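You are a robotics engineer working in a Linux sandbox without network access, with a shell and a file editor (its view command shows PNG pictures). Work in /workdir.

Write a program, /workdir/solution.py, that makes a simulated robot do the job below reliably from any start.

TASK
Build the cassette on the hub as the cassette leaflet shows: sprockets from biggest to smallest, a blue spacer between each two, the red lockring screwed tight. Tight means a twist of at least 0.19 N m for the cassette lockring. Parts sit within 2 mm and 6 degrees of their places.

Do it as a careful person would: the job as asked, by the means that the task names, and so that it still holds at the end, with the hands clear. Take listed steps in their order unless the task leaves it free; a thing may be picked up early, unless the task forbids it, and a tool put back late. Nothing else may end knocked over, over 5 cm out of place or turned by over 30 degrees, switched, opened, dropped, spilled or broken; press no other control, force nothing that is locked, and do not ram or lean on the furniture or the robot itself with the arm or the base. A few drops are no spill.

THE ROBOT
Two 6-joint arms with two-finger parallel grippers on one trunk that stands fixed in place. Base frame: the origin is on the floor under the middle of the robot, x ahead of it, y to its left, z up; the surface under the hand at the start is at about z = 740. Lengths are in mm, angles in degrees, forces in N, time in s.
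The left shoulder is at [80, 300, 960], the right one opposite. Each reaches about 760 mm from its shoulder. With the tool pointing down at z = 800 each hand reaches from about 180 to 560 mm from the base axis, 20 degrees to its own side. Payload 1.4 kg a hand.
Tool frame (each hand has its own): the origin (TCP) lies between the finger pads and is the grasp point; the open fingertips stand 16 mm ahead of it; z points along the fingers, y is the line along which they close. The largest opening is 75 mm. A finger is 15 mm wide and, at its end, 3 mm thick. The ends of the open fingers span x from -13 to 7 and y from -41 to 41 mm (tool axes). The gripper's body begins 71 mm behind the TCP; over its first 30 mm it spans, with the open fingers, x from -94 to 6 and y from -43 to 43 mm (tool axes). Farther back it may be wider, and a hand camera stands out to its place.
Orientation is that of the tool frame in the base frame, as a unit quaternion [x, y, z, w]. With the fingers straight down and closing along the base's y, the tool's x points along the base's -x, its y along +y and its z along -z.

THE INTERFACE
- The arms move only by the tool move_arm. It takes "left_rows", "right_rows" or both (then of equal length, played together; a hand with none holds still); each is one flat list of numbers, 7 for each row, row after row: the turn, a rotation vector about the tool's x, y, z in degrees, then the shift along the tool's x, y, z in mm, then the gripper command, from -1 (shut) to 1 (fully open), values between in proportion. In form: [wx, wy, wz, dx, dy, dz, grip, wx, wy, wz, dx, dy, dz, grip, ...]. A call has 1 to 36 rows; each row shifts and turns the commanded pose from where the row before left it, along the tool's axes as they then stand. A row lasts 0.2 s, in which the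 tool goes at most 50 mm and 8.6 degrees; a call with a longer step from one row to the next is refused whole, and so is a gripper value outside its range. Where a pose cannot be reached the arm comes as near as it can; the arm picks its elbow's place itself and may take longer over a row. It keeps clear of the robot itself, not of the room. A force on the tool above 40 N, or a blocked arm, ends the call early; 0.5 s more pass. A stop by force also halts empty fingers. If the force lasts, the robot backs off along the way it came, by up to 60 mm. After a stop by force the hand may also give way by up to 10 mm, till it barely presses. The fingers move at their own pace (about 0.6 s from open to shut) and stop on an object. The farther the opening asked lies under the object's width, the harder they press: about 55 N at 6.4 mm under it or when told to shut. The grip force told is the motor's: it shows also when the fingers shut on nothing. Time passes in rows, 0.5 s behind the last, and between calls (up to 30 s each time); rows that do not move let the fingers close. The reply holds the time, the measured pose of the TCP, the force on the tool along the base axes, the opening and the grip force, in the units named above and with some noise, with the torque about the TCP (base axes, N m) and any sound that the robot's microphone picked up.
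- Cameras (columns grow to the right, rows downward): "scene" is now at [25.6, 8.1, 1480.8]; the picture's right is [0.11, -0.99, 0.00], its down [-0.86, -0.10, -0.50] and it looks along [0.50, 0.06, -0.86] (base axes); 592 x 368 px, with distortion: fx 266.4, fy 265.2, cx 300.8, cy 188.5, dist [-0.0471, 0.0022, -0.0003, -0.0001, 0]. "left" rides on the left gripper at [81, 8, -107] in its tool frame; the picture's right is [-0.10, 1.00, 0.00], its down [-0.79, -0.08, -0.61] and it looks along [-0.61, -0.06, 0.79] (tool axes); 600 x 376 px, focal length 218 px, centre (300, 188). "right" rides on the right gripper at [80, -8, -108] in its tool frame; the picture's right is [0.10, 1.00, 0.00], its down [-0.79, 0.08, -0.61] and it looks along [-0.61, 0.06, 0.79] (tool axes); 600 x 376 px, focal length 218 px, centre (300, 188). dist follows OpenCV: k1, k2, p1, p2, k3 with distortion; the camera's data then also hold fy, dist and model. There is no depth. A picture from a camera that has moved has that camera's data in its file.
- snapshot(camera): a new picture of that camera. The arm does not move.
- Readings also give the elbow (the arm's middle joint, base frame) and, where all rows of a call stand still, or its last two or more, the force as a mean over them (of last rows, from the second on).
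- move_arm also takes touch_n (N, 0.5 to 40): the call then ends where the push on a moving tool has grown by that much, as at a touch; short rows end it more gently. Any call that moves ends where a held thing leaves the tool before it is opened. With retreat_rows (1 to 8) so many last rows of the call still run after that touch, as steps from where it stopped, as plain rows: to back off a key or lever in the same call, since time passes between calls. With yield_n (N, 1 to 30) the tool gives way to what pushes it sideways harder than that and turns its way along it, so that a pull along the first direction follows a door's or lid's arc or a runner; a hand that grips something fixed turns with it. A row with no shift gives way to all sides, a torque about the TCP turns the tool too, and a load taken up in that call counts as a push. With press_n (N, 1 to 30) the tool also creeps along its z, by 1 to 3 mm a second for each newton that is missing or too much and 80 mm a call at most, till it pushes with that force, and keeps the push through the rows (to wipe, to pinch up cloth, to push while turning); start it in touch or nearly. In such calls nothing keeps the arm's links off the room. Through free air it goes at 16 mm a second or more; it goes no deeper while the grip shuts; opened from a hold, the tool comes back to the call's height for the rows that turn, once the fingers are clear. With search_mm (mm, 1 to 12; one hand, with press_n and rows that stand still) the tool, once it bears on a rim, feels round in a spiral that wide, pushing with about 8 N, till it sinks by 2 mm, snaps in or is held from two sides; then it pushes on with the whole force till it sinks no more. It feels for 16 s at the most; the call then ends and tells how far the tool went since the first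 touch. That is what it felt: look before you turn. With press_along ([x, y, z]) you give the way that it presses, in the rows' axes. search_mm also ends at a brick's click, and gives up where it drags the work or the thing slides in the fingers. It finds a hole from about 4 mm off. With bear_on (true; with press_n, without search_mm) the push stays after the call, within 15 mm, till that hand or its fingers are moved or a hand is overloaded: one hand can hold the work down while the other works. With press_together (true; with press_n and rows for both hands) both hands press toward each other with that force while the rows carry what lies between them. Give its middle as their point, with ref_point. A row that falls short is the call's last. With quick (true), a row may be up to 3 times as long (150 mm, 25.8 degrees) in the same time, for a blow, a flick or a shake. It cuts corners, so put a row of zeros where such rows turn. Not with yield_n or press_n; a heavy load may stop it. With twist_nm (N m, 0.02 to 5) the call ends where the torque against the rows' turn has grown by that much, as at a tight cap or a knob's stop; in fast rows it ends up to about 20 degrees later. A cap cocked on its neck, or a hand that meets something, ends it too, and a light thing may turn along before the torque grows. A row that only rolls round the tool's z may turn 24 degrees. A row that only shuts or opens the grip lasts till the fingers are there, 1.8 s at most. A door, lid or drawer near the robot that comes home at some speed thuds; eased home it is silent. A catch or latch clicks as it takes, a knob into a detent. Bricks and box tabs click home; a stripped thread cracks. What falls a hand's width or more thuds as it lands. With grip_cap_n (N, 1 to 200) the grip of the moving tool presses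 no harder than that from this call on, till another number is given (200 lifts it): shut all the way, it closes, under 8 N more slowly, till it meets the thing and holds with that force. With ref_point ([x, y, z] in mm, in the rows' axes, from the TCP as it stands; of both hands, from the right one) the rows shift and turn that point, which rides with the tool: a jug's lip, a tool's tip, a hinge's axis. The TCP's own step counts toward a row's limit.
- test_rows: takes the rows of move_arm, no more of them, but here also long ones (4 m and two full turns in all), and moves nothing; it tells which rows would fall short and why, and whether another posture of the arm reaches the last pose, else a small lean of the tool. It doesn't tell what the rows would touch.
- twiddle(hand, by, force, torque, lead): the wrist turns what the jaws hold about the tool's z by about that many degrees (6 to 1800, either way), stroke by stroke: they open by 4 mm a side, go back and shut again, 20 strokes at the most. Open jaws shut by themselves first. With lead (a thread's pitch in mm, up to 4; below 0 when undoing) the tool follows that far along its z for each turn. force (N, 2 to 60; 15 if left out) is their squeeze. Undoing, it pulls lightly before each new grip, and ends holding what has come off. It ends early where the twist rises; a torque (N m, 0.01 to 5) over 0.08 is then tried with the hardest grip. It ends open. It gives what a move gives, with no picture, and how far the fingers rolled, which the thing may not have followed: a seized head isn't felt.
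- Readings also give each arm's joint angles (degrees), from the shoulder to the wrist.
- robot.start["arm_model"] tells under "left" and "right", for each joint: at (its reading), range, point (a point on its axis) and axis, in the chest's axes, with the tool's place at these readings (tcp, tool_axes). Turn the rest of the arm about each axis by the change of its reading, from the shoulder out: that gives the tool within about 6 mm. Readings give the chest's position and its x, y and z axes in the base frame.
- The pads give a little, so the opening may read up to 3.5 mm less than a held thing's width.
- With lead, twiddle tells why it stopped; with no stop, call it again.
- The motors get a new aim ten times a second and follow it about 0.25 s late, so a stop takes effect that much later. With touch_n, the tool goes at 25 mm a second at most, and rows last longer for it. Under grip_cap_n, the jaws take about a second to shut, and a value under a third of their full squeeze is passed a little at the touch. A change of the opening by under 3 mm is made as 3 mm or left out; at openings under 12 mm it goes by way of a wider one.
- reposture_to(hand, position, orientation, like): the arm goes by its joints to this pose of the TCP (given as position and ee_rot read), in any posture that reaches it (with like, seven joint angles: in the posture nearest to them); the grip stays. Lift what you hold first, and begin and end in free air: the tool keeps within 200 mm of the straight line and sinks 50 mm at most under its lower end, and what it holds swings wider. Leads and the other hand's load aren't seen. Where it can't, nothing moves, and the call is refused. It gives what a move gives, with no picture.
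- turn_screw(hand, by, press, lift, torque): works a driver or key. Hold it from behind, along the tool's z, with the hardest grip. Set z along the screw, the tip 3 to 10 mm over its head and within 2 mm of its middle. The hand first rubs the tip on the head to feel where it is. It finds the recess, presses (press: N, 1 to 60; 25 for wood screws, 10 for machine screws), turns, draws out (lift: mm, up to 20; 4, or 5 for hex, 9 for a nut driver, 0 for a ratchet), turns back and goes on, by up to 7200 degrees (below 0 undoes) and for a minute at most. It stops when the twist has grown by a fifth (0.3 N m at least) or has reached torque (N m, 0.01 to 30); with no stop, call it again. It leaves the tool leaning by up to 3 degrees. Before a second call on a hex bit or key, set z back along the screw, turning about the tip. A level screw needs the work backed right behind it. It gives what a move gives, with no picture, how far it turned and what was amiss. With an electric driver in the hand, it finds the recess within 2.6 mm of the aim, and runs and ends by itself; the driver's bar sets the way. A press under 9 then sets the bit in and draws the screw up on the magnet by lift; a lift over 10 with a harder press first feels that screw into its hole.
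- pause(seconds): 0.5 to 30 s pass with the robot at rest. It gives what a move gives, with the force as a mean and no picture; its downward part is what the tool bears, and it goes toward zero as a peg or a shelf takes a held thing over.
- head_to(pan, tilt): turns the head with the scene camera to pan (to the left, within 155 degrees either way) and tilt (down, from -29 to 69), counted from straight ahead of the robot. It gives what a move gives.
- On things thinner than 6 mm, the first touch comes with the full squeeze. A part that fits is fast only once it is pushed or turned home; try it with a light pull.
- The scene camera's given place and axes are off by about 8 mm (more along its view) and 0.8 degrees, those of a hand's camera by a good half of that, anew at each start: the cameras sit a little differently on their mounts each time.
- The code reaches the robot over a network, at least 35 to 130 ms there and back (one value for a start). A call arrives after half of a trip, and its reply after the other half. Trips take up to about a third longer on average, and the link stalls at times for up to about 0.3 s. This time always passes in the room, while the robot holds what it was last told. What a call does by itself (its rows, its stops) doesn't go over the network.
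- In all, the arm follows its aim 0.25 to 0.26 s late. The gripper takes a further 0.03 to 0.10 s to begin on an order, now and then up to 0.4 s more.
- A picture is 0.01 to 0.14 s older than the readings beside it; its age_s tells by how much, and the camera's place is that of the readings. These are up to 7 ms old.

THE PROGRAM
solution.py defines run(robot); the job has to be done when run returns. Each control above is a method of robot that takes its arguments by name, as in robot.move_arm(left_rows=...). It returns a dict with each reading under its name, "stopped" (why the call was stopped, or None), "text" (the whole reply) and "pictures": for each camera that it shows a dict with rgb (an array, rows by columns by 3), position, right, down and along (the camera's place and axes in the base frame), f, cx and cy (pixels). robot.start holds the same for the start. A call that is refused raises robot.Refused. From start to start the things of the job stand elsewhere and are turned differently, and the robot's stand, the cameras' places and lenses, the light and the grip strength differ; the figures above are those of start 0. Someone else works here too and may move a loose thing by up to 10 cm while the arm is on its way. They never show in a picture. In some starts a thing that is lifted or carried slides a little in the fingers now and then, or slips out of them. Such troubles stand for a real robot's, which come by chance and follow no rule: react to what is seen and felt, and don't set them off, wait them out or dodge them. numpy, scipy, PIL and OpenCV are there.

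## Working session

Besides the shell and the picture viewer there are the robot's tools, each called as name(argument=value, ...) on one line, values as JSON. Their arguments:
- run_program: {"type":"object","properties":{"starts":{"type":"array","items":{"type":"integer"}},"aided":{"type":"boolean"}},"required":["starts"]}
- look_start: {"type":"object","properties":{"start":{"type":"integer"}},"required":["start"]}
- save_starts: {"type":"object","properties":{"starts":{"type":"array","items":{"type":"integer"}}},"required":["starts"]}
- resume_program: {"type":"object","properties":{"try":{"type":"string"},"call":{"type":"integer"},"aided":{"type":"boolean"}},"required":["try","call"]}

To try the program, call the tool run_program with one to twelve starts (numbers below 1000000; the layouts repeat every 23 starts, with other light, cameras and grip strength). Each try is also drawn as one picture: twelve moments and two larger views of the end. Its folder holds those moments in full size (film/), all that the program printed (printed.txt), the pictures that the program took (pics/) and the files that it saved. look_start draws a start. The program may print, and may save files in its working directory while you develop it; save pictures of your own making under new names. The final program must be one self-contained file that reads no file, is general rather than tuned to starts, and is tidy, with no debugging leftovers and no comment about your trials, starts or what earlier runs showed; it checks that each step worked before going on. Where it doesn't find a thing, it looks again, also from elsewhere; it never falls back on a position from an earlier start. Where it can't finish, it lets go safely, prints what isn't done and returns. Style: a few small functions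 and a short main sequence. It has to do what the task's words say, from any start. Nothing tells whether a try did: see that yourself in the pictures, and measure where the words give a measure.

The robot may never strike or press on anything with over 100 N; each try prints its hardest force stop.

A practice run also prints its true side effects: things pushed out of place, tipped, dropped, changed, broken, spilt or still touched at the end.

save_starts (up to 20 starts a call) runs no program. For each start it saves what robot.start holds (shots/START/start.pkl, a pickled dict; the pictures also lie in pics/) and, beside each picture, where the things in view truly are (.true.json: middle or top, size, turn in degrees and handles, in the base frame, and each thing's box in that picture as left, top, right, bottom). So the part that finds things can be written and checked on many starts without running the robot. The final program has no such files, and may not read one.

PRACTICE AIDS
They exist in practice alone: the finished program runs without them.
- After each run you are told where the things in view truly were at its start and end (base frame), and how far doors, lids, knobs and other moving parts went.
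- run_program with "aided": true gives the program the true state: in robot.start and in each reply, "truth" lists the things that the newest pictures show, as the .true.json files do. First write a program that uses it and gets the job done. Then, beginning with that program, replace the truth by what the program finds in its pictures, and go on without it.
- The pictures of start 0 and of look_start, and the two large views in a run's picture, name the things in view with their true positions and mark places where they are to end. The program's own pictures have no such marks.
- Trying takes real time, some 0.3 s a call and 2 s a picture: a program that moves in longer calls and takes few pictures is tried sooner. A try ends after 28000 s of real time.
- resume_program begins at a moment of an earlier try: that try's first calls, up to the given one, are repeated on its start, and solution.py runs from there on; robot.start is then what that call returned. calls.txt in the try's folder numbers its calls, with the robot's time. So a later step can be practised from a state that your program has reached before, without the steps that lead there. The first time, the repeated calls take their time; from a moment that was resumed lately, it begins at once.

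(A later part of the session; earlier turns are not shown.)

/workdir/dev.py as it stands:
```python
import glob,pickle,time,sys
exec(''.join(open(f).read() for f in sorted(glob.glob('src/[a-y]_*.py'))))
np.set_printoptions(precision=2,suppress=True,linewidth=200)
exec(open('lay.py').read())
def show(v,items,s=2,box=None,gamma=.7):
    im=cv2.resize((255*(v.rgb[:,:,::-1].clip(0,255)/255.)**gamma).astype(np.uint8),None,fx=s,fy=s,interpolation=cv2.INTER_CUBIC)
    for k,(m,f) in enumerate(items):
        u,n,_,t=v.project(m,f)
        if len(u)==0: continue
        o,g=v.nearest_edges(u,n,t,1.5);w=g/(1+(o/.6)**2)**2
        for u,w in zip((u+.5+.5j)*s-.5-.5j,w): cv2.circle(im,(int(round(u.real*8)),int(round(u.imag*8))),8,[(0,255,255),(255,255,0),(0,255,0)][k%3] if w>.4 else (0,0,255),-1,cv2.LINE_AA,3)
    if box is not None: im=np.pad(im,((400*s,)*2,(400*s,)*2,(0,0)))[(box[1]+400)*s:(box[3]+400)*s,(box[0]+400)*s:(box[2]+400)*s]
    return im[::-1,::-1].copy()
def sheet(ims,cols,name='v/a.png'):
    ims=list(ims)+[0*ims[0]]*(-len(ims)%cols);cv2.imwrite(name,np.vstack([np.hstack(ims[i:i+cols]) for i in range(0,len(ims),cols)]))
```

```bash
cd /workdir && cat src/f_bench.py src/z_dev.py
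```

```text
# ---------------------------------------------------------------- the parts and the bench

class Part:
    """A sprocket, a spacer or the lockring. Its frame has z along its axis.

    If it misses its way onto the hub, it rests on a ledge there."""

    def __init__(self, name, model, radius, half, home, ledge, teeth=0):
        self.name, self.model, self.radius, self.half, self.teeth = name, model, radius, half, teeth
        self.rest = ledge + half
        self.home, self.frame, self.tried = home, home, []
        self.wide = teeth in SLOTS
        self.width, self.depth = (radius - 15, 12) if self.wide else (2 * radius, 3.5)
        self.opening = min(75, self.width + 16)

    def contains(self, points, margin):
        distance = norm(points[..., :2], axis=-1)
        return (abs(points[..., 2]) < self.half + margin) & (distance < self.radius + margin) & (distance > (13 if self.half > 2 else 16) - margin)


def sprocket(teeth):
    radius = 6.35 / np.sin(np.pi / teeth) + 3.2
    if teeth in SLOTS:
        home = shift(0, SLOTS[teeth], 751.3 + radius) @ turn(Y * -90) @ turn(Z * 186.7)
    else:
        home = shift(-113.7, PEGS[teeth], 763) @ turn(Z * (7 * teeth - 90))
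    return Part(f"{teeth}-tooth sprocket", sprocket_model(teeth), radius, .9, home, SPLINE_TOP, teeth)


def cassette():
    """The sprockets, the spacers and the lockring in the leaflet's order."""
    spacers = [Part(f"spacer {k + 1}", ring_model(21.8, 18.25, 1.325, BLUE), 21.7, 1.325, shift(x, y, 763), RIB_TOP)
               for k, (x, y) in enumerate(SPACER_PEGS)]
    sprockets = [sprocket(teeth) for teeth in sorted([*SLOTS, *PEGS], reverse=True)]
    lockring = Part("lockring", lockring_model(), 21.1, 4.5, shift(-113.7, 4, 760.8), THREAD_TOP + 1)
    spacers[-1].depth, sprockets[-1].depth = .8, 1.5
    return [part for pair in zip(sprockets, spacers + [lockring]) for part in pair]


def pointing(point, heading, tilt):
    """The tool at a point, its fingers tilted from straight down toward the heading."""
    return shift(*point) @ turn(Z * heading) @ turn(Y * (180 - tilt))


IMPOSSIBLE = 1000


def best(options):
    """The choice of the cheapest of (cost, choice) pairs."""
    cost, choice = min(options, key=itemgetter(0), default=(np.inf, None))
    if cost > IMPOSSIBLE:
        raise Trouble("no hand reaches there")
    return choice


def heading_of(vector):
    return np.degrees(np.arctan2(vector[1], vector[0]))


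SLIP = np.array([2.5, 7, 2.5, 2.5, .7, 2])
NUDGED = np.array([2, 2, 3, 2, 2, 1])
RELEASED = np.array([3, 3, 3, 1, 1, 2])


class Bench:
    """What is known of the board, the hub, the parts and both arms."""

    def __init__(self, robot):
        self.robot, self.belief = robot, Belief()
        self.arms = {hand: Arm(robot, hand, self.belief) for hand in SIDE}
        self.waiting, self.stack, self.part, self.holder = cassette(), [], None, None
        self.hub_model = HUB
        left, right = self.arms.values()
        left.other, right.other = right, left
        self.belief.forget("hub", [2, 4, 4])
        self.belief.forget("part", np.ones(6))

    def hub(self, z=0):
        yaw, x, y = self.belief["hub"]
        return HUB_PLACE @ shift(x, y, z) @ turn(Z * yaw)

    def stack_top(self):
        return SEAT + sum(2 * part.half for part in self.stack)

    def seat(self):
        """The height to which the part in work slides down the hub."""
        return RING_START if self.part is self.waiting[-1] else self.stack_top() + self.part.half

    def seated(self):
        return self.hub(self.seat()) @ turn(Z * heading_of((inv(self.hub()) @ self.pose())[:, 0]))

    def stack_up(self):
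        """Count the part in work as seated; from now on its edges show where the hub is."""
        self.hub_model = np.vstack([self.hub_model, moved(inv(self.hub()) @ self.seated(), self.part.model)])
        self.stack.append(self.waiting.pop(0))
        self.part = None

    def pose(self):
        """The frame of the part in work."""
        part = self.part
        error = nudge(self.belief["part"])
        return self.holder.tool() @ error @ part.frame if self.holder else part.frame @ error

    def expect(self, part, frame, sigma, holder=None):
        self.part, self.holder, part.frame = part, holder, inv(holder.tool()) @ frame if holder else frame
        self.belief.forget("part", sigma)
        for arm in self.arms.values():
            arm.weight = (part.radius ** 2 - 17 ** 2) / 2500 * (arm is holder)

    def solid(self, points, margin, arms):
        """Which points lie in the hub, its jig, the slots, the pegs, the waiting parts or these arms' hands."""
        tops = SEAT + np.cumsum([2 * part.half for part in self.stack])
        outline = sorted(HUB_OUTLINE + [(top, part.radius) for top, part in zip(tops, self.stack)])
        local = place(inv(self.hub()), points)
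        hit = in_hub(local, outline, margin) | in_box(local, (0, 0, 762), (47.5, 59, 9), margin)
        for y in SLOTS.values():
            hit |= in_box(points, (0, y, 760), (10.8, 38, 8), margin)
        for part in self.waiting:
            if part is not self.part:
                hit |= part.contains(place(inv(part.frame), points), max(margin, .5))
        if margin > 0:
            low = points[..., 2] < 765.5 + margin
            hit[low] |= (norm(points[low][:, None, :2] - ALL_PEGS, axis=-1) < 16 + min(margin, 2)).any(-1)
            hit |= points[..., 0] > LEAFLETS
        for arm in arms:
            hit |= in_hand(place(inv(arm.tool()), points), arm.opening, max(margin, 1))
        return hit

    def visible(self, arm, model, frame):
        """Those edges of a thing that nothing known hides from this hand's camera."""
        points = place(frame, model[:, :3] + np.outer(abs(model[:, 6]), Z))
        sight = arm.camera()[:3, 3] - points
        rays = points[:, None] + sight[:, None] * np.linspace(.1, .85, 130)[:, None] ** 2
        hidden = self.solid(rays, -1, self.arms.values())
        if self.part and model is not self.part.model:
            hidden |= self.part.contains(place(inv(self.pose()), rays), .5)
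        return model[~hidden.any(1)]

    def match(self, arm, view, model, frame_of, enough):
        """The share of a thing's edges that the view shows; if it is enough, the belief follows them.

        Only its size tells how far away a small thing is, and each camera misjudges that a little."""
        def seen():
            frame = inv(arm.camera()) @ frame_of()
            frame[:3, 3] *= 1 + self.belief[arm.hand, "size"] @ doubt
            return frame

        doubt = (0, 0) if model is BOARD else (.005, 0) if model is self.hub_model else (0, .004 if self.part.teeth else .011)
        return self.belief.match(view, self.visible(arm, model, frame_of()), seen, enough).share

    def look(self, arm, picture=None):
        """Take a picture, and place the hand by the board and the hub in it."""
        picture = picture or arm.snapshot()
        arm.note(camera_frame(picture) @ inv(arm.given_mount))
        view = View(picture)
        self.belief.forget((arm.hand, "size"), [1, 1], .9)
        view.board_share = self.match(arm, view, BOARD, lambda: np.eye(4), .22)
        self.belief.loosen("hub", [.2, .4, .4])
        view.hub_share = self.match(arm, view, self.hub_model, self.hub, .25)
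        return view

    def see(self, arm):
        """Look for the part in work where it is expected, then less and less strictly."""
        view, belief, enough = self.look(arm), self.belief, .3 if self.part.teeth else .25
        before, trials = (belief.mean, belief.covariance), []
        for doubt in .25, 1, 2.3:
            belief.mean, belief.covariance = map(np.copy, before)
            belief.loosen("part", doubt * (SLIP if self.holder else NUDGED))
            share = self.match(arm, view, self.part.model, self.pose, enough)
            trials.append((share >= enough, share - .04 * doubt, belief.mean, belief.covariance))
            if share > .52:
                break
        seen, _, belief.mean, belief.covariance = max(trials, key=itemgetter(0, 1))
        return seen

    def clear(self, arm, tool, margin, grasping=False):
        """Whether the hand, with what it holds, has this much room at a pose."""
        part = self.part
        points = hand_points(part.opening if grasping else max(arm.opening, arm.asked))
        if part and self.holder is arm:
            points = np.vstack([points, place(part.frame, part.model[:, :3])])
        wrist = arm.base() @ chain(arm.hand, joints_for(arm.hand, inv(arm.base()) @ tool))[3]
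        points = np.vstack([place(tool, points), place(wrist, np.array(list(product((-38, 0, 38), repeat=3))))])
        floor = np.where(in_box(points[:, :2], MAT[:2], MAT[3:], 4), BOARD_TOP, TABLE_TOP)
        if grasping:
            return not ((points[:, 2] < floor + 1.9) | self.solid(points, margin, ())).any()
        if part and not self.holder and part.contains(place(inv(self.pose()), points), margin).any():
            return False
        return not ((points[:, 2] < floor + margin) | self.solid(points, margin, [arm.other])).any()

    def route(self, arm, tool):
        """The way to a pose in an arch that is as low as the things in the way allow, if there is one."""
        start, goal, ends = arm.joints, arm.solve(tool), np.array([arm.tool()[:3, 3], tool[:3, 3]])
        for room, rise in product((20, 8, 0), range(0, 201, 20)):
            path = []
            for time in np.linspace(0, 1, int(max(abs(goal - start) / (3.5, 3.5, 3.5, 6, 6, 7)) + rise / 12) + 4)[1:]:
                share, arch = time ** 2 * (3 - 2 * time), np.sin(np.pi * time)
                frame = arm.tool(start + share * (goal - start))
                frame[:3, 3] = (1 - share, share) @ ends + Z * rise * arch
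                path.append(in_range(arm.solve(frame)))
                if not self.clear(arm, arm.tool(path[-1]), 2 + min(room, abs(goal - start).max()) * arch ** 2):
                    break
            else:
                log('  travel', arm.hand[0], 'rise', rise, len(path))
                return path

    def travel(self, arm, tool):
        path = self.route(arm, tool)
        if not path:
            raise Trouble(f"the {arm.hand} hand has no free way")
        arm.follow(path)

    def facing(self, arm, point, tilt, swing=0):
        """The tool at a point, tilted away from its shoulder."""
        return pointing(point, heading_of(point - arm.shoulder[:3, 3]) + swing, tilt)

    def park(self, arm):
        tool = self.facing(arm, place(arm.shoulder, np.array([255, 125 * SIDE[arm.hand], -20])), 15)
        if norm(difference(arm.tool(), tool)) > 20:
            self.travel(arm, tool)

    def watch(self, arm, point):
        """Bring a hand's camera as near to a point as is good for seeing it."""
        arm.asked = 75
        poses = [(tilt + back / 2, self.facing(arm, point + Z * 75, tilt, SIDE[arm.hand] * -20) @ shift(40 + back / 2, 0, -15 - back))
                 for back, tilt in product(range(0, 180, 20), range(0, 50, 5))]
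        self.travel(arm, best((cost, pose) for cost, pose in poses if arm.slack(pose) > 3 and self.clear(arm, pose, 8)))


_STATE=None
import pickle,time as _time,traceback
np.set_printoptions(precision=1,suppress=True,linewidth=200)
_L=open('log.txt','w');_S=dict(n=0,t=0,calls=0,items=[],t0=_time.time())
def log(*a): print(f"[{_S['calls']}|{_S['t']:.0f}]",*[' '.join(str(x).split()) for x in a],file=_L,flush=True)
def _wrap(obj,name,fn):
    old=obj[name] if isinstance(obj,dict) else getattr(obj,name);new=lambda *a,**k:fn(old,*a,**k)
    obj.__setitem__(name,new) if isinstance(obj,dict) else setattr(obj,name,new)
def _bm(old,self,view,model,frame_of,enough):
    f0=frame_of();fit=old(self,view,model,frame_of,enough);_S['fit']=fit;_S['items'].append((view.n,np.float32(model),f0,f0@nudge(fit.nudge),fit.share,fit.share>=enough));return fit
_wrap(Belief,'match',_bm)
def _vi(old,self,p): old(self,p);self.n=p.get('n',-1)
_wrap(View,'__init__',_vi)
def _m(old,self,arm,view,model,frame_of,enough):
    t0=arm.tool();ok=old(self,arm,view,model,frame_of,enough);f=_S['fit'];w='%.2f'%f.share+('' if ok>=enough else ' FAIL')
    if model is BOARD: _S['line']=[f'pic{view.n}',arm.hand[0],'board',w,(arm.tool()-t0)[:3,3]]
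    elif model is self.hub_model: log(*_S['line'],'hub',w,self.belief['hub'])
    else:
        p=inv(self.hub())@self.pose();near=norm(p[:2,3])<30;p=p if near else self.pose()
        log('   part',w,'nudge',f.nudge,'ONHUB' if near else 'at',p[:3,3],'tilt',np.degrees(p[:2,2]),'phase %.1f'%((heading_of(p[:3,0])-10)%40-20),*(['inhand',(inv(self.holder.tool())@self.pose())[:3,3],self.belief['part'][:3]] if self.holder else []))
    return ok
_wrap(Bench,'match',_m)
def _st(old,self,tool,*a,**k):
    c=_S['calls'];r=old(self,tool,*a,**k)
    if _S['calls']>c: log('  settle',self.hand[0],_S['calls']-c,(self.tool()-tool)[:3,3],'lag',self.lag['command'])
    return r
_wrap(Arm,'settle',_st)
def _gr(old,self,*a,**k): r=old(self,*a,**k);log('  grip',a,'->',self.opening,self.reply[self.hand+'_gripper_force'],'q',self.joints.round());return r
_wrap(Arm,'grip',_gr)
_TRACE=[]
def _se(old,self,aims,**k):
    try: return old(self,aims,**k)
    finally:
        r=self.reply;h=self.hand
        _TRACE.append(dict(call=_S['calls'],t=_S['t'],hand=h,cmd=joints_for(h,aims[-1]),q=self.joints.copy(),raw=r[h+'_joint angles'],f=r[h+'_contact_force'],m=r[h+'_ft_torque'],w=r[h+'_gripper_width'],g=r[h+'_gripper_force'],tool=self.tool(),rows=len(aims),opt=k,text=r['text']))
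_wrap(Arm,'send',_se)
class _Robot:
    def __init__(s,r): s.r=r;s.start=r.start;s.Refused=r.Refused
    def __getattr__(s,name):
        def call(**k):
            r=getattr(s.r,name)(**k);_S['calls']+=1;_S['t']=r.get('time',_S['t'])
            if r.get('truth'): _S['truth']=r['truth']
            for p in r.get('pictures',{}).values(): p['n']=_S['calls'];cv2.imwrite(f"p{p['n']:04d}.png",p['rgb'][:,:,::-1])
            odd=[l for l in r['text'].split('\n') if not l.startswith(('time','left_','right_','chest','head pan','left joints allow','right joints allow'))]
            if name!='snapshot' and(odd or r['stopped']): log('  !!',name,odd)
            return r
        return call
def _save(bench):
    rb=[a.robot for a in bench.arms.values()]
    for a in bench.arms.values(): a.robot=None;a.reply=dict(getattr(a,'reply',{}))
    r0=getattr(bench,'robot',None);bench.robot=None
    class P(pickle.Pickler):
        def persistent_id(s,o): return o.__name__ if isinstance(o,type) and globals().get(o.__name__) is o and o.__module__==Bench.__module__ else None
    P(open(f"state{_S['calls']}.pkl",'wb')).dump(bench);bench.robot=r0
    for a,r in zip(bench.arms.values(),rb): a.robot=r
def _load(robot):
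    import base64,io,zlib
    class U(pickle.Unpickler):
        def persistent_load(s,n): return globals()[n]
    b=U(io.BytesIO(zlib.decompress(base64.b64decode(_STATE)))).load();b.robot=robot;_S['calls']=_CALL
    for a in b.arms.values(): a.robot=robot
    for h,(c,q,w) in _SYNC.items(): a=b.arms[h];a.command=chain(h,c)[-1];a.note(chain(h,q)[-1]);a.opening=w
    return b
def _step(name):
    def f(old,bench,*a,**k): log('==',name,bench.waiting[0].name);_save(bench);return old(bench,*a,**k)
    if name in globals(): _wrap(globals(),name,f)
for _n in('add_part','carry','pinch','put_on','screw_tight','regroup'): _step(_n)
_run=run
def _start(robot): return next((s for s,p in _STARTS.items() if norm(np.subtract(p,robot.start['right_position']+robot.start['left_position']))<1),None)
def report(b,e): log('TROUBLE',b.part and b.part.name,[(f.name,f.lineno) for f in traceback.extract_tb(e.__traceback__) if f.name not in('<lambda>','f','_se','_st','_gr')][1:],repr(e))
_build=build
def build(b): _MODES.get(_start(b.robot),_MODES.get('all',_build))(b)
def run(robot):
    try: _run(_Robot(robot)) if not _STATE else _RESUME(_load(_Robot(robot)))
    except Exception as e: log('EXC',[(f.name,f.lineno) for f in traceback.extract_tb(e.__traceback__)[-5:]],repr(e))
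    finally: log('END real',round(_time.time()-_S['t0']),'cpu',round(_time.process_time()));pickle.dump(_S['items'],open('fits.pkl','wb'));pickle.dump(_TRACE,open('trace.pkl','wb'))
_STARTS={0: [295.2, -413.5, 992.7, 338.8, 296.4, 995.5], 1: [289.6, -422.0, 991.5, 272.9, 191.8, 1027.7], 2: [264.5, -458.9, 1023.7, 289.8, 162.3, 995.4], 3: [296.4, -410.5, 992.5, 300.6, 259.0, 1016.5], 4: [282.0, -433.9, 990.9, 274.9, 191.0, 1032.9], 5: [289.7, -424.4, 1018.9, 283.3, 174.3, 994.7], 6: [272.6, -450.0, 992.9, 298.5, 152.2, 994.6], 7: [268.2, -459.9, 993.4, 259.3, 93.3, 1028.6], 8: [293.9, -412.8, 992.9, 320.0, 225.0, 994.3], 9: [296.7, -410.8, 990.9, 281.1, 177.6, 995.2], 10: [282.8, -435.2, 992.1, 289.9, 162.9, 995.1], 11: [298.4, -402.3, 992.4, 328.6, 255.5, 995.8], 12: [289.0, -426.9, 992.6, 289.7, 169.1, 995.4], 13: [304.0, -386.3, 993.0, 309.0, 245.5, 995.3], 14: [288.9, -427.1, 993.0, 291.2, 161.3, 995.1], 15: [297.4, -407.5, 1013.0, 281.6, 177.2, 995.3], 16: [303.2, -391.6, 993.2, 295.9, 260.7, 995.1]}
_MODES={}
_FAULT={}
def _carry(old,b):
    k=next((k for k in _FAULT if b.part.name.startswith(k)),None)
    if k is None: return old(b)
    p=_FAULT.pop(k);a=b.holder;old(b)
    if p[2]>880: a.settle(shift(*(place(b.hub(),np.array(p))-b.pose()[:3,3]))@a.tool())
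    else: b.travel(a,shift(*(p-b.pose()[:3,3]))@a.tool())
    a.grip(75);raise Trouble('injected')
_wrap(globals(),'carry',_carry)
def _faulty(keep,**faults):
    def f(b):
        _FAULT.update({k[1:].replace('_',' '):v for k,v in faults.items()});w=b.waiting
        b.waiting=[w[i] for i in keep]+[p for i,p in enumerate(w) if i not in keep]
        for p in b.waiting[:len(keep)]:
            if not works(add_part,b,p): works(free_hands,b);works(set_down,b);b.waiting.pop(0)
    return f
def _truth(b):
    T=_S.get('truth');T=T['things'] if isinstance(T,dict) else T
    if T and b.part:
        a=b.arms['left'];p=(inv(a.base())@b.pose())[:3,3];T=[t for t in T if ('sprocket' in t['name'] and abs(t['size'][0]-2*b.part.radius)<2.2 if b.part.teeth else b.part.name[:6] in t['name'])]
        T=sorted(T,key=lambda t:-t['centre'][2] if p[2]>830 else norm(t['centre']-p))[:1]
        log('   TRUE',*[(t['centre'],t['yaw'],t['tilt']) for t in T])
_wrap(Bench,'see',lambda old,b,a:(old(b,a),_truth(b))[0])
```

```bash
cd /workdir && cat src/b_vision.py src/d_track.py; cat lg.sh pl.sh; ls runs | tail -15
```

```text
# ---------------------------------------------------------------- edge models
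# An edge model has a row for each point: its place, the edge's direction (the thing lies to the left,
# seen from above), the thing's half thickness there, and the thing's tone.

ANY, GREEN, BLUE, RED, LIGHT = range(5)


def edges(points, directions, tone=ANY, half=0.):
    directions = np.broadcast_to(directions, points.shape)
    return np.c_[points, directions / norm(directions, axis=1)[:, None], np.tile([half, tone], (len(points), 1))]


def polyline(corners, spacing, tone=ANY, half=0.):
    corners, lines = np.array(corners, float), []
    for a, b in zip(corners, corners[1:]):
        count = max(1, round(norm(b - a) / spacing))
        lines.append(edges(a + np.outer((np.arange(count) + .5) / count, b - a), b - a, tone, half))
    return np.vstack(lines)


def rectangle(x, y, z, half_x, half_y, spacing, tone=ANY, half=0.):
    signs = (1, 1), (-1, 1), (-1, -1), (1, -1), (1, 1)
    return polyline([(x + a * half_x, y + b * half_y, z) for a, b in signs], spacing, tone, half)


def polar(radius, degrees):
    angle = np.radians(degrees)
    return np.stack([radius * np.cos(angle), radius * np.sin(angle), 0 * angle], -1)


def circle(centre, radius, count, tone=ANY, half=0.):
    angle = np.arange(count) * 360 / count
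    return edges(centre + polar(radius, angle), polar(1, angle + 90), tone, half)


def hole(model):
    return model * [1, 1, 1, -1, -1, -1, 1, 1]


def ring_model(outer, inner, half, tone):
    return np.vstack([circle(0, outer, 48, tone, half), hole(circle(0, inner, 40, tone, half))])


def lockring_model():
    return np.vstack([circle(0, 21.4, 48, RED, 4.65), circle(Z * 4.65, 21.4, 24), hole(circle(Z * 4.65, 13.4, 32))])


def sprocket_model(teeth):
    pitch = 6.35 / np.sin(np.pi / teeth)
    flank, tooth = (a.ravel() for a in np.meshgrid([-.75, -.4, 0, .4, .75], np.arange(teeth)))
    outline = [polar(pitch - 4 + 7.2 * abs(t) ** 2.3, (tooth + .5 + t / 2) * 360 / teeth) for t in (flank, flank + .01)]
    tabs = np.arange(9) * 40.
    model = [edges(outline[0], outline[1] - outline[0])]
    for radius, angle, way in (15.9, 0, -90), (16.8, 8, 0), (17.95, 20, -90), (16.8, 32, 180):
        model.append(edges(polar(radius, tabs + angle), polar(1, tabs + angle + way)))
    if teeth > 17:
        size = min(5.5, .67 * teeth - 9.5)
        model += [hole(circle(centre, size, 8)) for centre in polar(pitch / 2 + 9.85, tabs)]
    return np.vstack(model) + .9 * np.eye(8)[2]


def finger_model(hand):
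    front = [(6, 37.3, 16), (6, 39.7, 16), (6, 44.4, -10.2), (7.5, 60.4, -52.3)]
    back = [(-6, 37.3, 16), (-12.55, 37.3, 10.3), (-39.4, 38.8, -20.15)]
    lines = [np.multiply(line, (1, side, 1)) for line in (front, back) for side in (1, -1)]
    lines += [[(7.5, -60.4, -52.3), (7.5, -60.4, -60.7), (-20, -60.4, -60.7)], [(7.5, 9, -62.44), (7.5, 28, -62.44)]]
    return np.vstack([polyline(np.multiply(line, (1, SIDE[hand], 1)), 2.5) for line in lines])


def place(frame, points):
    return points @ frame[:3, :3].T + frame[:3, 3]


def moved(frame, model):
    return np.c_[place(frame, model[:, :3]), model[:, 3:6] @ frame[:3, :3].T, model[:, 6:]]


# ---------------------------------------------------------------- fitting models to a picture

Fit = namedtuple("Fit", "merit share nudge information")


def tones(rgb):
    """How green, blue, red and light each pixel is."""
    r, g, b = np.moveaxis(rgb, -1, 0)
    total = r + g + b + 30
    shares = (g - np.maximum(r, .9 * b)) / total * 25 - .4, (b - np.maximum(r, g)) / total * 12 - .9, (r - np.maximum(g, b)) / total * 8 - 1.2
    return [share.clip(0, 1) for share in shares] + [np.log(total)]


def slope(image):
    return (cv2.Sobel(image, -1, 1, 0) + 1j * cv2.Sobel(image, -1, 0, 1)) / 8


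def spread_out(field, blur):
    """Blur a complex image so that a thin line keeps its height."""
    real, imaginary = (cv2.GaussianBlur(np.float32(part), (0, 0), blur) for part in (field.real, field.imag))
    return (real + 1j * imaginary) * float(2.5 * np.hypot(blur, 1))


class View:
    """A hand camera's picture. Pixels are complex numbers: column + 1j * row."""

    def __init__(self, picture):
        self.light = cv2.GaussianBlur(np.float32(picture["rgb"]) ** 2, (0, 0), .6)
        self.rgb = np.sqrt(self.light)
        self.focal, self.centre = picture["f"], complex(picture["cx"] - .5, picture["cy"] - .5)
        self.inside = np.pad(np.ones(np.subtract(self.rgb.shape[:2], 8), bool), 4)
        colour = slope(self.rgb)
        fields = [(colour ** 2).sum(-1) / ((abs(colour) ** 2).sum(-1) + 40) / 3] + [slope(t) for t in tones(self.rgb)]
        self.fields = {blur: np.stack([spread_out(field, blur) for field in fields]) for blur in (6, 3, 1.5, .7)}

    def pixel(self, points):
        return self.centre + self.focal * (points[..., 0] + 1j * points[..., 1]) / np.maximum(points[..., 2], 5)

    def index(self, pixels):
        rows, columns = self.inside.shape
        return (pixels.imag + .5).astype(int).clip(0, rows - 1), (pixels.real + .5).astype(int).clip(0, columns - 1)

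    def project(self, model, frame):
        """The visible edge points: pixels, inward normals, their motion for a nudge of the frame, tones."""
        points, eye = model[:, :3].copy(), inv(frame)[:3, 3]
        outward = np.cross(model[:, 3:6], Z)
        points[:, 2] += model[:, 6] * np.sign(((points - eye) * outward).sum(1) * (eye[2] - points[:, 2]))
        seen = place(frame, points)
        pixels = self.pixel(seen)
        along = self.pixel(place(frame, points + .01 * model[:, 3:6])) - pixels
        normals = -1j * np.exp(1j * np.angle(along)) * np.where(eye[2] < points[:, 2], -1, 1)
        motion = np.stack([self.pixel(place(frame @ nudge(step), points)) - pixels for step in np.eye(6) * .01]) * 100
        visible = np.flatnonzero((seen[:, 2] > 20) & self.inside[self.index(pixels)])
        return pixels[visible], normals[visible], motion[:, visible], model[visible, 7].astype(int)

    def nearest_edges(self, pixels, normals, tone, reach):
        """How far along each normal the best edge lies, and its strength from 0 to 1."""
        steps = np.arange(-reach - 1, reach + 1.01, .5)
        probes = pixels[:, None] + normals[:, None] * steps
        profile = cv2.remap(self.light, np.float32(probes.real), np.float32(probes.imag), cv2.INTER_CUBIC, borderMode=cv2.BORDER_REPLICATE)
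        rise = norm(profile[:, 2:] - profile[:, :-2], axis=-1) / np.sqrt(4 * abs(profile).mean((1, 2))[:, None] + 100)
        before, at, after, steps = rise[:, :-2], rise[:, 1:-1], rise[:, 2:], steps[2:-2]
        agreement = self.agreement(probes[:, 2:-2], normals[:, None], tone[:, None], 1.5).clip(0)
        peaks = np.where((at >= before) & (at >= after), at, 0)
        best = np.arange(len(pixels)), (np.sqrt(peaks) * agreement * np.exp(-.5 * (steps / reach) ** 2)).argmax(1)
        offset = steps[best[1]] + (.25 * (before - after) / np.minimum(before - 2 * at + after, -1e-6))[best].clip(-.5, .5)
        return offset, (peaks[best] / 12).clip(0, 1) * (agreement[best] * 4).clip(0, 1)

    def agreement(self, pixels, normals, tone, blur):
        return (self.fields[blur][(tone, *self.index(pixels))] * np.where(tone == ANY, normals ** 2, normals).conj()).real

    def guesses(self, model, frame, spread):
        """Promising nudges of the frame, from a random search that goes from blurred to sharp edges."""
        pixels, normals, motion, tone = self.project(model, frame)
        random, stiffness = np.random.default_rng(0), inv(spread)
        metric = (motion @ motion.conj().T).real / max(1, len(pixels))

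        def score(nudges, blur):
            fit = self.agreement(pixels + nudges @ motion, normals, tone, blur).clip(-1, 1).sum(-1) / max(1, len(pixels))
            return fit - .004 * (nudges @ stiffness * nudges).sum(-1)

        blurs = [blur for blur in self.fields if blur < 1 + .5 * np.sqrt(np.trace(metric @ spread))]
        pool = random.multivariate_normal(np.zeros(6), 2 * spread, 1500 * len(blurs))
        pool = pool[np.argsort(-score(pool, blurs[0]))[:24]]
        for blur in np.repeat(blurs, 4):
            steps = random.multivariate_normal(np.zeros(6), inv(4 * stiffness + 5 * metric / blur ** 2), (len(pool), 25))
            steps[:, 0] = 0
            pool += steps[np.arange(len(pool)), score(pool[:, None] + steps, blur).argmax(1)]
        return [np.zeros(6), *pool[np.argsort(-score(pool, blurs[-1]))[:6]]]

    def refine(self, model, frame, spread, guess):
        """Pull the model onto the nearest edges. Bright things look swollen, which must not count as nearness."""
        stiffness = inv(spread)
        for reach in 4, 3, 2, 2, 1.5:
            pixels, normals, motion, tone = self.project(model, frame @ nudge(guess))
            if len(pixels) < 8:
                return Fit(-np.inf, 0, guess, np.zeros((6, 6)))
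            offset, strength = self.nearest_edges(pixels, normals, tone, reach)
            across, step, swell = (motion * normals.conj()).real, np.zeros(6), 0
            for _ in range(4):
                weight = strength / (1 + ((offset - swell - step @ across) / (.4 * reach)) ** 2) ** 2
                mean = weight / (weight.sum() + 1)
                pull = (across - (across @ mean)[:, None]) * weight * 10 / (1 + weight.sum() / 60)
                step = np.linalg.solve(pull @ across.T + stiffness, pull @ offset - stiffness @ guess)
                swell = np.clip((offset - step @ across) @ mean, -.4, .4)
            guess = guess + step
        share = weight.sum() / (len(pixels) + 10)
        return Fit(share - .003 * guess @ stiffness @ guess, share, guess, pull @ across.T)

    def fit(self, model, frame, spread):
        """Fit a model that is expected at frame (in the camera's frame), give or take the covariance spread."""
        fits = [self.refine(model, frame, spread, guess) for guess in self.guesses(model, frame, spread)]
        return max(fits, key=lambda fit: fit.merit)


# ---------------------------------------------------------------- keeping track of things

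class Belief:
    """A Kalman filter over named blocks of numbers."""

    def __init__(self):
        self.mean, self.covariance, self.blocks = np.zeros(0), np.zeros((0, 0)), {}

    def __getitem__(self, name):
        return self.mean[self.blocks[name]]

    def forget(self, name, sigma, keep=0.):
        """Let a block go back toward zero, give or take sigma."""
        if name not in self.blocks:
            self.blocks[name] = len(self.mean) + np.arange(len(sigma))
            self.mean, self.covariance = np.pad(self.mean, (0, len(sigma))), np.pad(self.covariance, (0, len(sigma)))
        scale = np.ones(len(self.mean))
        scale[self.blocks[name]] = keep
        self.mean *= scale
        self.covariance *= np.outer(scale, scale)
        self.loosen(name, np.multiply(sigma, np.sqrt(1 - keep ** 2)))

    def loosen(self, name, sigma):
        self.covariance[self.blocks[name], self.blocks[name]] += np.square(sigma)

    def correct(self, slopes, surprise, sigma):
        """Learn from measurements that differ by surprise from what was expected; outliers count less."""
        spread = slopes @ self.covariance @ slopes.T + sigma ** 2 * np.eye(len(slopes))
        gain, most = self.covariance @ slopes.T @ inv(spread), 2 * np.sqrt(spread.diagonal())
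        self.mean += gain @ surprise.clip(-most, most)
        self.covariance -= gain @ spread @ gain.T

    def match(self, view, model, frame_of, enough):
        """Fit a model expected at frame_of() and learn from it if enough of its edges are there."""
        frame, slopes = frame_of(), np.zeros((6, len(self.mean)))
        for i in range(len(self.mean)):
            self.mean[i] += .001
            slopes[:, i] = difference(frame, frame_of()) / .001
            self.mean[i] -= .001
        spread = slopes @ self.covariance @ slopes.T + np.diag([1e-5] * 3 + [.01] * 3)
        fit = view.fit(model, frame, spread)
        if fit.share >= enough:
            gain = self.covariance @ slopes.T @ inv(spread)
            self.mean += gain @ fit.nudge
            self.covariance -= gain @ (spread - inv(inv(spread) + fit.information)) @ gain.T
            self.covariance = (self.covariance + self.covariance.T) / 2
        return fit
# lg.sh RUN START fromcall tocall [all]
awk -F'[][|]' -v a=$3 -v b=$4 '$2>=a&&$2<=b' runs/$1_start$2/log.txt | { [ -n "$5" ] && cat || grep -v 'board 0.[2-9][0-9] \['; } | sed 's/nudge \[[^]]*\] //; s/^\[\([0-9]*\)|[0-9]*\]/\1/; s/np.float64//; s/\[ /[/g; s/ \]/]/g' | cut -c1-160
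# pl.sh RUN START 'part name' [maxlines] : compact log of one part
awk -v p="add_part $3" '/== add_part/{on=index($0,p)>0} on||p=="add_part "' runs/$1_start$2/log.txt | grep -v 'board 0.[0-9][0-9]\|travel\|settle\|sighting\|   turn\|grip (0, 40\|force' | sed 's/nudge \[[^]]*\] //; s/^\[\([0-9]*\)|[0-9]*\]/\1/; s/\[ /[/g; s/ \]/]/g; s/ phase [-0-9.]*//; s/ q \[.*//; s/\.0,/,/g; s/\.0\]/]/g; s/TROUBLE.*Trouble/TROUBLE/; s/\(inhand [^]]*\]\).*/\1/; s/ONHUB //; s/part //; s/inhand /h/; s/tilt //' | awk '/^[0-9]* 0\.[0-9][0-9] /{if($2>=b){p=$0;b=$2};next} /TRUE/{$1="";$2="T";gsub(/[(),]/,"");print p $0;p="";b=0;next}{if(p)print p;p="";b=0;print}' | awk '/== put_on/{on=1} on' | cut -c1-150 | head -${4:-60}; echo
031_start49
031_start52
031_start55
032_start11
032_start12
032_start14
032_start15
032_start16
032_start69
032_start70
032_start71
032_start72
032_start75
032_start78
032_start82
```

```bash
cd /workdir && sh lg.sh 032 14 238 250 all | cut -c1-420
```

```text
238 down [0.1 0.4 1.9]
239 down [0.7 -0.2 -0.4]
241 grip (53.2,) -> 53.2 0.0 q [38. 41. 59. 60. -3. 2.]
243 pic243 r board 0.67 [-0.6 0.1 -0.7] hub 0.55 [-0.7 0. 0.1]
243 part 0.56 ONHUB [-0. -0.2 860.8] tilt [-0.1 0.5] phase 0.3
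243 SEATED 0.28 0.6
243 == add_part 21-tooth sprocket
243 travel r rise 60 31
243 plan right [-37.8 6.] depth 13.5 [21.7 59.6 106.7 -65. 11.5 -90.1] cost 15
244 MISS [2.4 -0.2 -0.7 -1.6 -9.4 1.1]
245 pic245 r board 0.45 [0. 1.2 0.1] hub 0.50 [-0.7 0.2 0.1]
245 part 0.62 at [-0.2 -217.5 796.2] tilt [-57.3 0.1] phase -2.6
246 MISS [2.1 0.1 0.1 -0.6 -10. -2.3]
247 MISS [2.6 -0.1 -0.2 -0.2 -12.8 0.7]
248 !! move_arm ['right hand out of reach, approached as far as the arm can: row 2 (row 2: joint 4 at its end (1 is at the shoulder); short by 7.0 mm and 2.0 de
248 TROUBLE 21-tooth sprocket [('fit_part', 1324), ('take', 980), ('settle', 556), ('glide', 550), ('follow', 535), ('send', 523)] Trouble("the right arm's move
248 == regroup 21-tooth sprocket
249 !! move_arm ['right hand out of reach, approached as far as the arm can: row 1 (row 1: joint 4 at its end (1 is at the shoulder); short by 7.0 mm and 1.0 de
249 TROUBLE 21-tooth sprocket [('regroup', 1335), ('free_hands', 1314), ('withdraw', 1293), ('glide', 550), ('follow', 535), ('send', 523)] Trouble("the right a
249 == regroup 21-tooth sprocket
250 !! move_arm ['right hand out of reach, approached as far as the arm can: row 1 (row 1: joint 4 at its end (1 is at the shoulder); short by 8.0 mm and 1.0 de
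250 TROUBLE 21-tooth sprocket [('regroup', 1335), ('free_hands', 1314), ('withdraw', 1293), ('glide', 550), ('follow', 535), ('send', 523)] Trouble("the right a
250 == regroup 21-tooth sprocket
```

```bash
cd /workdir && cat tr.py; python3 tr.py runs/032_start14 236 256 f; grep -n '!!' runs/032_start14/log.txt | cut -c1-700 | head -3
```

```text
# tr.py RUNDIR from to : per-move trace
from dev import *
T=pickle.load(open(sys.argv[1]+'/trace.pkl','rb'));a,b=(int(x) for x in sys.argv[2:4])
s=lambda x,p=1:' '.join(f'{v:.{p}f}' for v in x)
last={}
for e in T:
    h=e['hand'];q0=last.get(h,e['q']);last[h]=e['q']
    if a<=e['call']<=b: print(e['call'],h[0],e['rows'],'q',s(e['q'],0),'| dq',s(e['q']-q0,2),'| cmd-q',s(e['cmd']-e['q'],2),'| tcp',s(e['tool'][:3,3]),*(['f',s(e['f']),'m',e['m'],'w',e['w'],e['g']] if len(sys.argv)>4 else []))
236 r 18 q 38 41 57 62 -3 2 | dq -0.19 8.16 -12.82 12.45 0.28 -0.18 | cmd-q -0.12 1.76 -0.84 2.57 0.92 0.21 | tcp -128.0 -116.6 890.2 f 0.8 0.8 1.4 m [-0.03, 0.03, 0.02] w 41.2 58.2
238 r 7 q 38 41 59 60 -3 2 | dq 0.02 0.31 1.65 -2.17 -0.07 -0.10 | cmd-q -0.04 1.18 0.33 -0.68 0.12 -0.00 | tcp -127.9 -115.8 881.3 f -0.1 0.0 1.7 m [-0.02, 0.05, -0.03] w 41.2 58.7
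239 r 3 q 38 41 59 60 -3 2 | dq -0.12 0.18 0.19 -0.31 0.19 -0.09 | cmd-q -0.10 1.17 -0.04 0.30 0.20 0.09 | tcp -127.4 -116.4 879.1 f -2.4 -0.7 -0.3 m [-0.04, -0.03, -0.05] w 41.2 58.5
240 r 1 q 38 41 59 60 -3 2 | dq 0.08 0.03 -0.06 0.03 -0.03 0.08 | cmd-q -0.00 0.17 -0.08 -0.29 -0.11 -0.14 | tcp -127.7 -115.9 879.0 f -0.6 0.0 -0.4 m [-0.02, 0.04, -0.01] w 41.2 59.0
241 r 2 q 38 41 59 60 -3 2 | dq 0.04 0.01 0.00 -0.01 -0.01 0.04 | cmd-q 0.03 0.19 -0.14 -0.25 -0.12 -0.11 | tcp -127.9 -115.6 878.9 f -0.7 -0.2 -0.5 m [0.03, -0.03, -0.02] w 53.2 0.0
242 r 7 q 38 40 50 71 -3 2 | dq -0.07 -1.46 -8.87 10.57 -0.02 0.04 | cmd-q 0.14 -0.64 -1.00 0.22 -0.07 -0.05 | tcp -128.0 -116.7 927.7 f -1.7 -1.4 -3.3 m [0.04, -0.09, 0.0] w 53.2 0.0
244 r 31 q 24 55 115 -66 10 -90 | dq -14.78 14.88 64.60 -136.30 12.14 -91.84 | cmd-q 0.01 1.43 -1.37 -2.96 0.23 -0.69 | tcp -31.8 -226.0 833.4 f -3.4 1.0 5.0 m [-0.11, 0.3, -0.07] w 47.2 0.0
246 r 2 q 23 59 110 -66 10 -90 | dq -0.55 4.54 -4.74 0.13 0.57 -0.15 | cmd-q -0.15 0.28 0.11 -2.71 0.02 0.76 | tcp -19.3 -222.7 816.2 f -1.0 1.3 4.8 m [-0.24, 0.58, -0.05] w 47.2 0.0
247 r 2 q 23 59 111 -66 10 -89 | dq 0.13 -0.12 0.77 -0.15 -0.25 0.23 | cmd-q 0.31 -1.30 1.23 -4.64 -0.52 0.94 | tcp -22.5 -223.9 813.9 f 5.7 2.1 -4.2 m [-0.34, 0.75, -0.01] w 47.2 0.0
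248 r 2 q 23 58 111 -66 10 -89 | dq -0.01 -1.26 -0.01 -0.18 -0.01 0.19 | cmd-q -0.03 -0.08 -0.82 -2.61 0.19 0.35 | tcp -19.7 -222.6 825.6 f 3.6 1.2 -0.9 m [-0.37, 0.87, -0.01] w 47.2 0.1
249 r 6 q 23 57 111 -66 10 -89 | dq -0.10 -0.86 0.21 -0.08 -0.04 0.14 | cmd-q -1.38 -2.49 10.42 -8.14 1.54 -0.52 | tcp -18.5 -223.1 832.4 f 4.8 2.3 -2.3 m [-0.41, 0.85, -0.02] w 47.2 0.1
250 r 6 q 23 56 112 -66 10 -89 | dq 0.02 -1.08 0.83 0.02 -0.02 -0.02 | cmd-q -1.49 -2.26 9.80 -8.16 1.52 -0.34 | tcp -19.9 -223.7 837.8 f 6.2 3.4 -0.3 m [-0.41, 0.89, -0.03] w 47.2 0.1
251 r 6 q 23 55 113 -66 10 -89 | dq -0.16 -0.86 0.82 -0.06 0.27 -0.06 | cmd-q -1.31 -2.48 9.80 -8.10 1.24 -0.30 | tcp -21.3 -225.4 841.6 f 5.7 2.4 -3.2 m [-0.42, 0.85, -0.06] w 47.2 0.0
252 r 6 q 23 54 114 -66 10 -89 | dq -0.10 -1.08 0.75 0.14 0.03 0.02 | cmd-q -1.41 -2.26 9.84 -8.25 1.51 -0.39 | tcp -22.2 -226.8 846.7 f 4.6 2.3 -3.1 m [-0.37, 0.76, -0.03] w 47.2 0.0
253 r 5 q 23 53 115 -66 10 -89 | dq -0.18 -0.92 0.94 -0.19 0.25 -0.01 | cmd-q -1.34 -2.45 9.64 -7.88 1.30 -0.36 | tcp -24.0 -228.8 850.9 f 5.3 2.6 -4.9 m [-0.39, 0.74, -0.06] w 47.2 0.1
254 r 5 q 23 52 115 -66 10 -89 | dq -0.05 -0.72 0.79 0.08 -0.13 0.08 | cmd-q -1.51 -2.63 9.75 -8.11 1.72 -0.45 | tcp -25.8 -230.7 852.8 f 4.5 2.2 -3.5 m [-0.38, 0.76, -0.04] w 47.2 0.1
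255 r 5 q 22 52 116 -66 10 -89 | dq -0.11 -0.76 0.78 -0.20 0.04 0.02 | cmd-q -1.44 -2.62 9.76 -7.78 1.55 -0.39 | tcp -27.3 -232.4 856.4 f 4.9 2.5 -1.0 m [-0.37, 0.77, -0.05] w 47.2 0.1
256 r 26 q -28 -0 103 64 6 -2 | dq -50.75 -51.60 -13.54 130.36 -4.66 86.91 | cmd-q 4.91 4.78 -7.65 7.95 -7.15 4.64 | tcp -213.9 -562.8 931.8 f -3.6 3.1 -1.6 m [-0.11, -0.04, 0.08] w 47.2 0.0
309:[248|421] !! move_arm ['right hand out of reach, approached as far as the arm can: row 2 (row 2: joint 4 at its end (1 is at the shoulder); short by 7.0 mm and 2.0 degrees)']
312:[249|422] !! move_arm ['right hand out of reach, approached as far as the arm can: row 1 (row 1: joint 4 at its end (1 is at the shoulder); short by 7.0 mm and 1.0 degrees)']
315:[250|423] !! move_arm ['right hand out of reach, approached as far as the arm can: row 1 (row 1: joint 4 at its end (1 is at the shoulder); short by 8.0 mm and 1.0 degrees)']
```

```bash
cd /workdir && sh lg.sh 032 12 228 310 | cut -c1-300; python3 tr.py runs/032_start12 228 240 f
```

```text
228 settle r 1 [0.4 -1. 0.2] lag [0. -0.2 0.1 0.5 0.2 -0.5]
229 spiral
230 part 0.54 ONHUB [0.2 0. 877.5] tilt [-0.4 0.2] phase 0.3 inhand [4.3 -0.2 13.1] [0. 0. 0.1]
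230 force 55.8 attempts 1
231 down [0. 0.4 1.4]
233 grip (52.8,) -> 52.8 0.0 q [38. 40. 61. 54. 1. 2.]
235 part 0.52 ONHUB [-0. -0.1 860.9] tilt [0.3 0.8] phase 0.4
235 SEATED 0.40 0.9
235 == add_part 21-tooth sprocket
235 travel r rise 60 30
235 plan right [-37.8 6.] depth 13.5 [20.9 56.9 107. -65. 16.3 -91.1] cost 25
236 MISS [-9.6 2.6 -0.4 9.5 50.4 -8.]
237 part 0.60 at [-0. -217.8 796.1] tilt [-57.3 -0.] phase -3.8
238 !! move_arm ['stops so far: 1, the hardest at 40 N', 'stopped in row 8 (right hand): the force on the tool passed its limit at 40 N (the readings are from a
238 TROUBLE 21-tooth sprocket [('fit_part', 1324), ('take', 980), ('settle', 556), ('glide', 550), ('follow', 535), ('send', 523)] Trouble("the right arm's move
238 == regroup 21-tooth sprocket
239 !! move_arm ['stops so far: 1, the hardest at 40 N']
240 !! move_arm ['stops so far: 1, the hardest at 40 N']
240 travel r rise 0 25
241 !! move_arm ['stops so far: 1, the hardest at 40 N']
241 MISS [-2.2 0.7 -1.3 -10.5 0.3 5.4]
241 travel l rise 0 9
242 !! move_arm ['stops so far: 1, the hardest at 40 N']
243 travel l rise 0 9
244 !! move_arm ['stops so far: 1, the hardest at 40 N']
245 travel l rise 0 12
246 !! move_arm ['stops so far: 1, the hardest at 40 N']
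247 travel r rise 0 10
248 !! move_arm ['stops so far: 1, the hardest at 40 N']
249 travel r rise 0 9
250 !! move_arm ['stops so far: 1, the hardest at 40 N']
251 travel r rise 0 12
252 !! move_arm ['stops so far: 1, the hardest at 40 N']
253 travel l rise 0 10
254 !! move_arm ['stops so far: 1, the hardest at 40 N']
254 travel r rise 0 24
255 !! move_arm ['stops so far: 1, the hardest at 40 N']
256 sighting 0.46 [-0.2 -218. 796.4] [-57.3 0.]
256 travel r rise 0 3
257 !! move_arm ['stops so far: 1, the hardest at 40 N']
258 FOUND 0.44 [-0.2 -218.2 796.5] [-57.3 -0.]
258 travel r rise 0 21
259 !! move_arm ['stops so far: 1, the hardest at 40 N']
259 travel l rise 0 21
260 !! move_arm ['stops so far: 1, the hardest at 40 N']
261 sighting 0.35 [-47. -233.7 748.9] [15.5 -16.5]
261 travel l rise 0 21
262 !! move_arm ['stops so far: 1, the hardest at 40 N']
262 travel r rise 0 22
263 !! move_arm ['stops so far: 1, the hardest at 40 N']
264 sighting 0.49 [-1. -218.2 797.1] [-57.3 -0.]
264 travel r rise 20 9
265 !! move_arm ['stops so far: 1, the hardest at 40 N']
266 FOUND 0.45 [-1.6 -219.2 797.8] [-57.3 0.2]
266 travel r rise 0 21
267 !! move_arm ['stops so far: 1, the hardest at 40 N']
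267 travel l rise 0 25
268 !! move_arm ['stops so far: 1, the hardest at 40 N']
269 sighting 0.19 [-247.7 -364.9 773.9] [-6.5 -7.8]
269 travel l rise 0 25
270 !! move_arm ['stops so far: 1, the hardest at 40 N']
270 travel r rise 0 20
271 !! move_arm ['stops so far: 1, the hardest at 40 N']
272 sighting 0.41 [-1.7 -218.9 797.7] [-57.3 0.2]
272 travel r rise 0 7
273 !! move_arm ['stops so far: 1, the hardest at 40 N']
274 FOUND 0.46 [-0.7 -218.5 796.8] [-57.3 -0.1]
274 travel r rise 0 21
275 !! move_arm ['stops so far: 1, the hardest at 40 N']
275 travel l rise 0 21
276 !! move_arm ['stops so far: 1, the hardest at 40 N']
277 sighting 0.20 [-68.6 -205.1 768.6] [5.4 5.3]
277 travel l rise 0 20
278 !! move_arm ['stops so far: 1, the hardest at 40 N']
278 travel r rise 0 20
279 !! move_arm ['stops so far: 1, the hardest at 40 N']
280 sighting 0.38 [-0.8 -218.8 797.] [-57.3 -0.1]
280 travel r rise 0 11
281 !! move_arm ['stops so far: 1, the hardest at 40 N']
282 FOUND 0.43 [-0.6 -218.5 796.8] [-57.3 -0.3]
282 travel r rise 0 21
283 !! move_arm ['stops so far: 1, the hardest at 40 N']
283 travel l rise 0 19
284 !! move_arm ['stops so far: 1, the hardest at 40 N']
285 sighting 0.31 [84.5 129.9 749.6] [14. -4.3]
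285 travel l rise 0 19
286 !! move_arm ['stops so far: 1, the hardest at 40 N']
286 travel r rise 0 20
287 !! move_arm ['stops so far: 1, the hardest at 40 N']
288 sighting 0.38 [-0.3 -218.1 796.6] [-57.3 0.1]
288 travel r rise 0 18
289 !! move_arm ['stops so far: 1, the hardest at 40 N']
290 FOUND 0.49 [0.6 -217.5 795.6] [-57.3 -0.3]
290 travel r rise 0 21
291 !! move_arm ['stops so far: 1, the hardest at 40 N']
291 travel l rise 0 6
292 !! move_arm ['stops so far: 1, the hardest at 40 N']
293 sighting 0.35 [-1.5 -217.3 796.8] [-57.3 1.1]
293 travel l rise 0 6
294 !! move_arm ['stops so far: 1, the hardest at 40 N']
294 travel r rise 0 21
295 !! move_arm ['stops so far: 1, the hardest at 40 N']
296 FOUND 0.49 [-1. -218.8 797.1] [-57.3 0.2]
296 travel r rise 0 22
297 !! move_arm ['stops so far: 1, the hardest at 40 N']
298 sighting 0.33 [1.1 -216.1 802.8] [-57.3 0.1]
298 travel r rise 0 27
298 plan right [-37.8 6.] depth 13.5 [20.6 57.5 106.7 -65.2 16.6 -91.1] cost 41
299 !! move_arm ['stops so far: 1, the hardest at 40 N']
300 part 0.60 at [0.1 -217.5 796.] tilt [-57.3 0.] phase -4.2
301 !! move_arm ['stops so far: 1, the hardest at 40 N']
302 !! move_arm ['stops so far: 1, the hardest at 40 N']
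302 settle r 2 [0.2 -1.1 -0.3] lag [-0.2 0.1 -0.6 1.3 0.9 0.4]
303 part 0.58 at [0. -217.5 796.1] tilt [-57.3 0.] phase -4.5
304 !! move_arm ['stops so far: 1, the hardest at 40 N']
304 settle r 1 [0. -0.4 0.4] lag [-0.2 0.1 -0.6 1.4 0.9 0.5]
305 part 0.52 at [-0.1 -217.6 796.1] tilt [-57.3 0.1] phase -4.3
305 part 0.52 at [-0.1 -217.7 796.1] tilt [-57.3 0.1] phase -4.3
305 part 0.52 at [-0.1 -217.6 796.1] tilt [-57.3 0.1] phase -4.3
306 !! move_arm ['stops so far: 1, the hardest at 40 N']
307 !! move_arm ['stops so far: 1, the hardest at 40 N']
307 settle r 2 [-0.2 -0.2 0.2] lag [-0.2 0.1 -0.6 1.3 1. 0.4]
308 !! move_arm ['stops so far: 1, the hardest at 40 N']
308 grip (0, 22) -> 30.7 21.1 q [21. 57. 107. -65. 16. -91.]
309 !! move_arm ['stops so far: 1, the hardest at 40 N']
309 lifted [-0.3 0.1 32.] 30.2
310 part 0.50 at [-0. -218.4 827.4] tilt [-57.3 0.1] phase -3.4 inhand [-1.8 29.2 8.2] [-0.1 -0.1 -0.3]
310 part 0.50 at [-0. -218.4 827.4] tilt [-57.3 0.1] phase -3.3 inhand [-1.8 29.2 8.2] [-0.1 -0.1 -0.3]
310 part 0.50 at [-0. -218.4 827.4] tilt [-57.3 0.1] phase -3.3 inhand [-1.8 29.2 8.2] [-0.1 -0.1 -0.3]
310 == carry 21-tooth sprocket
310 travel r rise 60 24
228 r 1 q 38 31 73 43 2 2 | dq -0.15 0.10 0.39 -0.21 0.04 -0.10 | cmd-q 0.04 0.75 0.35 -0.13 0.04 0.24 | tcp -130.1 -118.9 903.8 f -2.7 -1.5 0.7 m [-0.02, -0.02, -0.09] w 40.8 55.6
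229 r 18 q 38 40 59 56 1 2 | dq 0.04 8.80 -14.07 13.70 -0.37 -0.09 | cmd-q 0.13 1.03 0.56 1.90 0.19 0.18 | tcp -126.7 -117.2 891.1 f -4.8 -4.2 -0.2 m [-0.05, -0.04, -0.01] w 40.8 55.8
231 r 7 q 38 40 61 54 1 2 | dq 0.15 0.47 1.66 -2.25 -0.07 -0.01 | cmd-q -0.06 0.92 0.48 -0.42 -0.22 -0.07 | tcp -127.2 -115.1 881.1 f 0.1 -0.2 1.7 m [-0.05, 0.06, -0.01] w 40.8 55.6
232 r 1 q 38 40 61 54 1 2 | dq 0.07 0.01 -0.09 0.09 -0.01 -0.04 | cmd-q -0.04 -0.12 0.14 -0.18 -0.19 0.06 | tcp -127.5 -114.7 881.4 f 3.4 2.2 0.8 m [0.0, 0.02, 0.01] w 40.8 55.7
233 r 2 q 38 40 61 54 1 2 | dq 0.02 -0.01 0.07 -0.06 -0.01 0.02 | cmd-q 0.00 -0.09 -0.02 -0.04 -0.19 -0.01 | tcp -127.7 -114.7 881.2 f -0.3 0.1 0.1 m [0.04, -0.01, 0.05] w 52.8 0.0
234 r 7 q 38 39 52 64 1 2 | dq -0.01 -1.31 -9.00 10.44 -0.09 0.08 | cmd-q 0.02 -0.91 -0.54 0.24 -0.24 -0.18 | tcp -128.3 -115.4 929.6 f 2.4 0.2 -3.7 m [0.08, -0.08, 0.1] w 52.8 0.1
236 r 30 q 23 50 115 -76 17 -88 | dq -14.61 10.69 63.72 -140.31 15.71 -90.12 | cmd-q -0.77 3.28 -0.84 7.31 -2.15 -3.21 | tcp -32.0 -207.3 893.2 f -12.4 -4.9 14.5 m [-0.01, 1.83, 0.74] w 45.8 0.1
238 r 10 q 22 51 113 -76 23 -84 | dq -1.42 1.28 -2.02 -0.28 5.91 4.33 | cmd-q -0.35 6.19 -2.59 8.97 -8.14 -7.56 | tcp -28.5 -199.9 893.3 f -0.2 0.7 1.7 m [0.09, 0.66, 0.05] w 46.6 0.0
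239 r 5 q 20 50 123 -74 23 -85 | dq -2.27 -1.19 9.41 1.96 0.32 -1.38 | cmd-q -0.47 -1.26 0.22 -0.03 2.51 1.73 | tcp -58.1 -233.6 848.3 f 0.7 1.5 -1.0 m [-0.02, 0.05, -0.1] w 46.7 0.1
240 r 2 q 20 46 124 -71 22 -87 | dq 0.14 -3.17 1.17 2.78 -1.64 -1.56 | cmd-q -0.13 -1.55 0.34 0.38 1.59 1.55 | tcp -57.8 -237.5 858.0 f 0.7 0.9 -7.4 m [0.09, -0.1, 0.04] w 46.7 0.0
```

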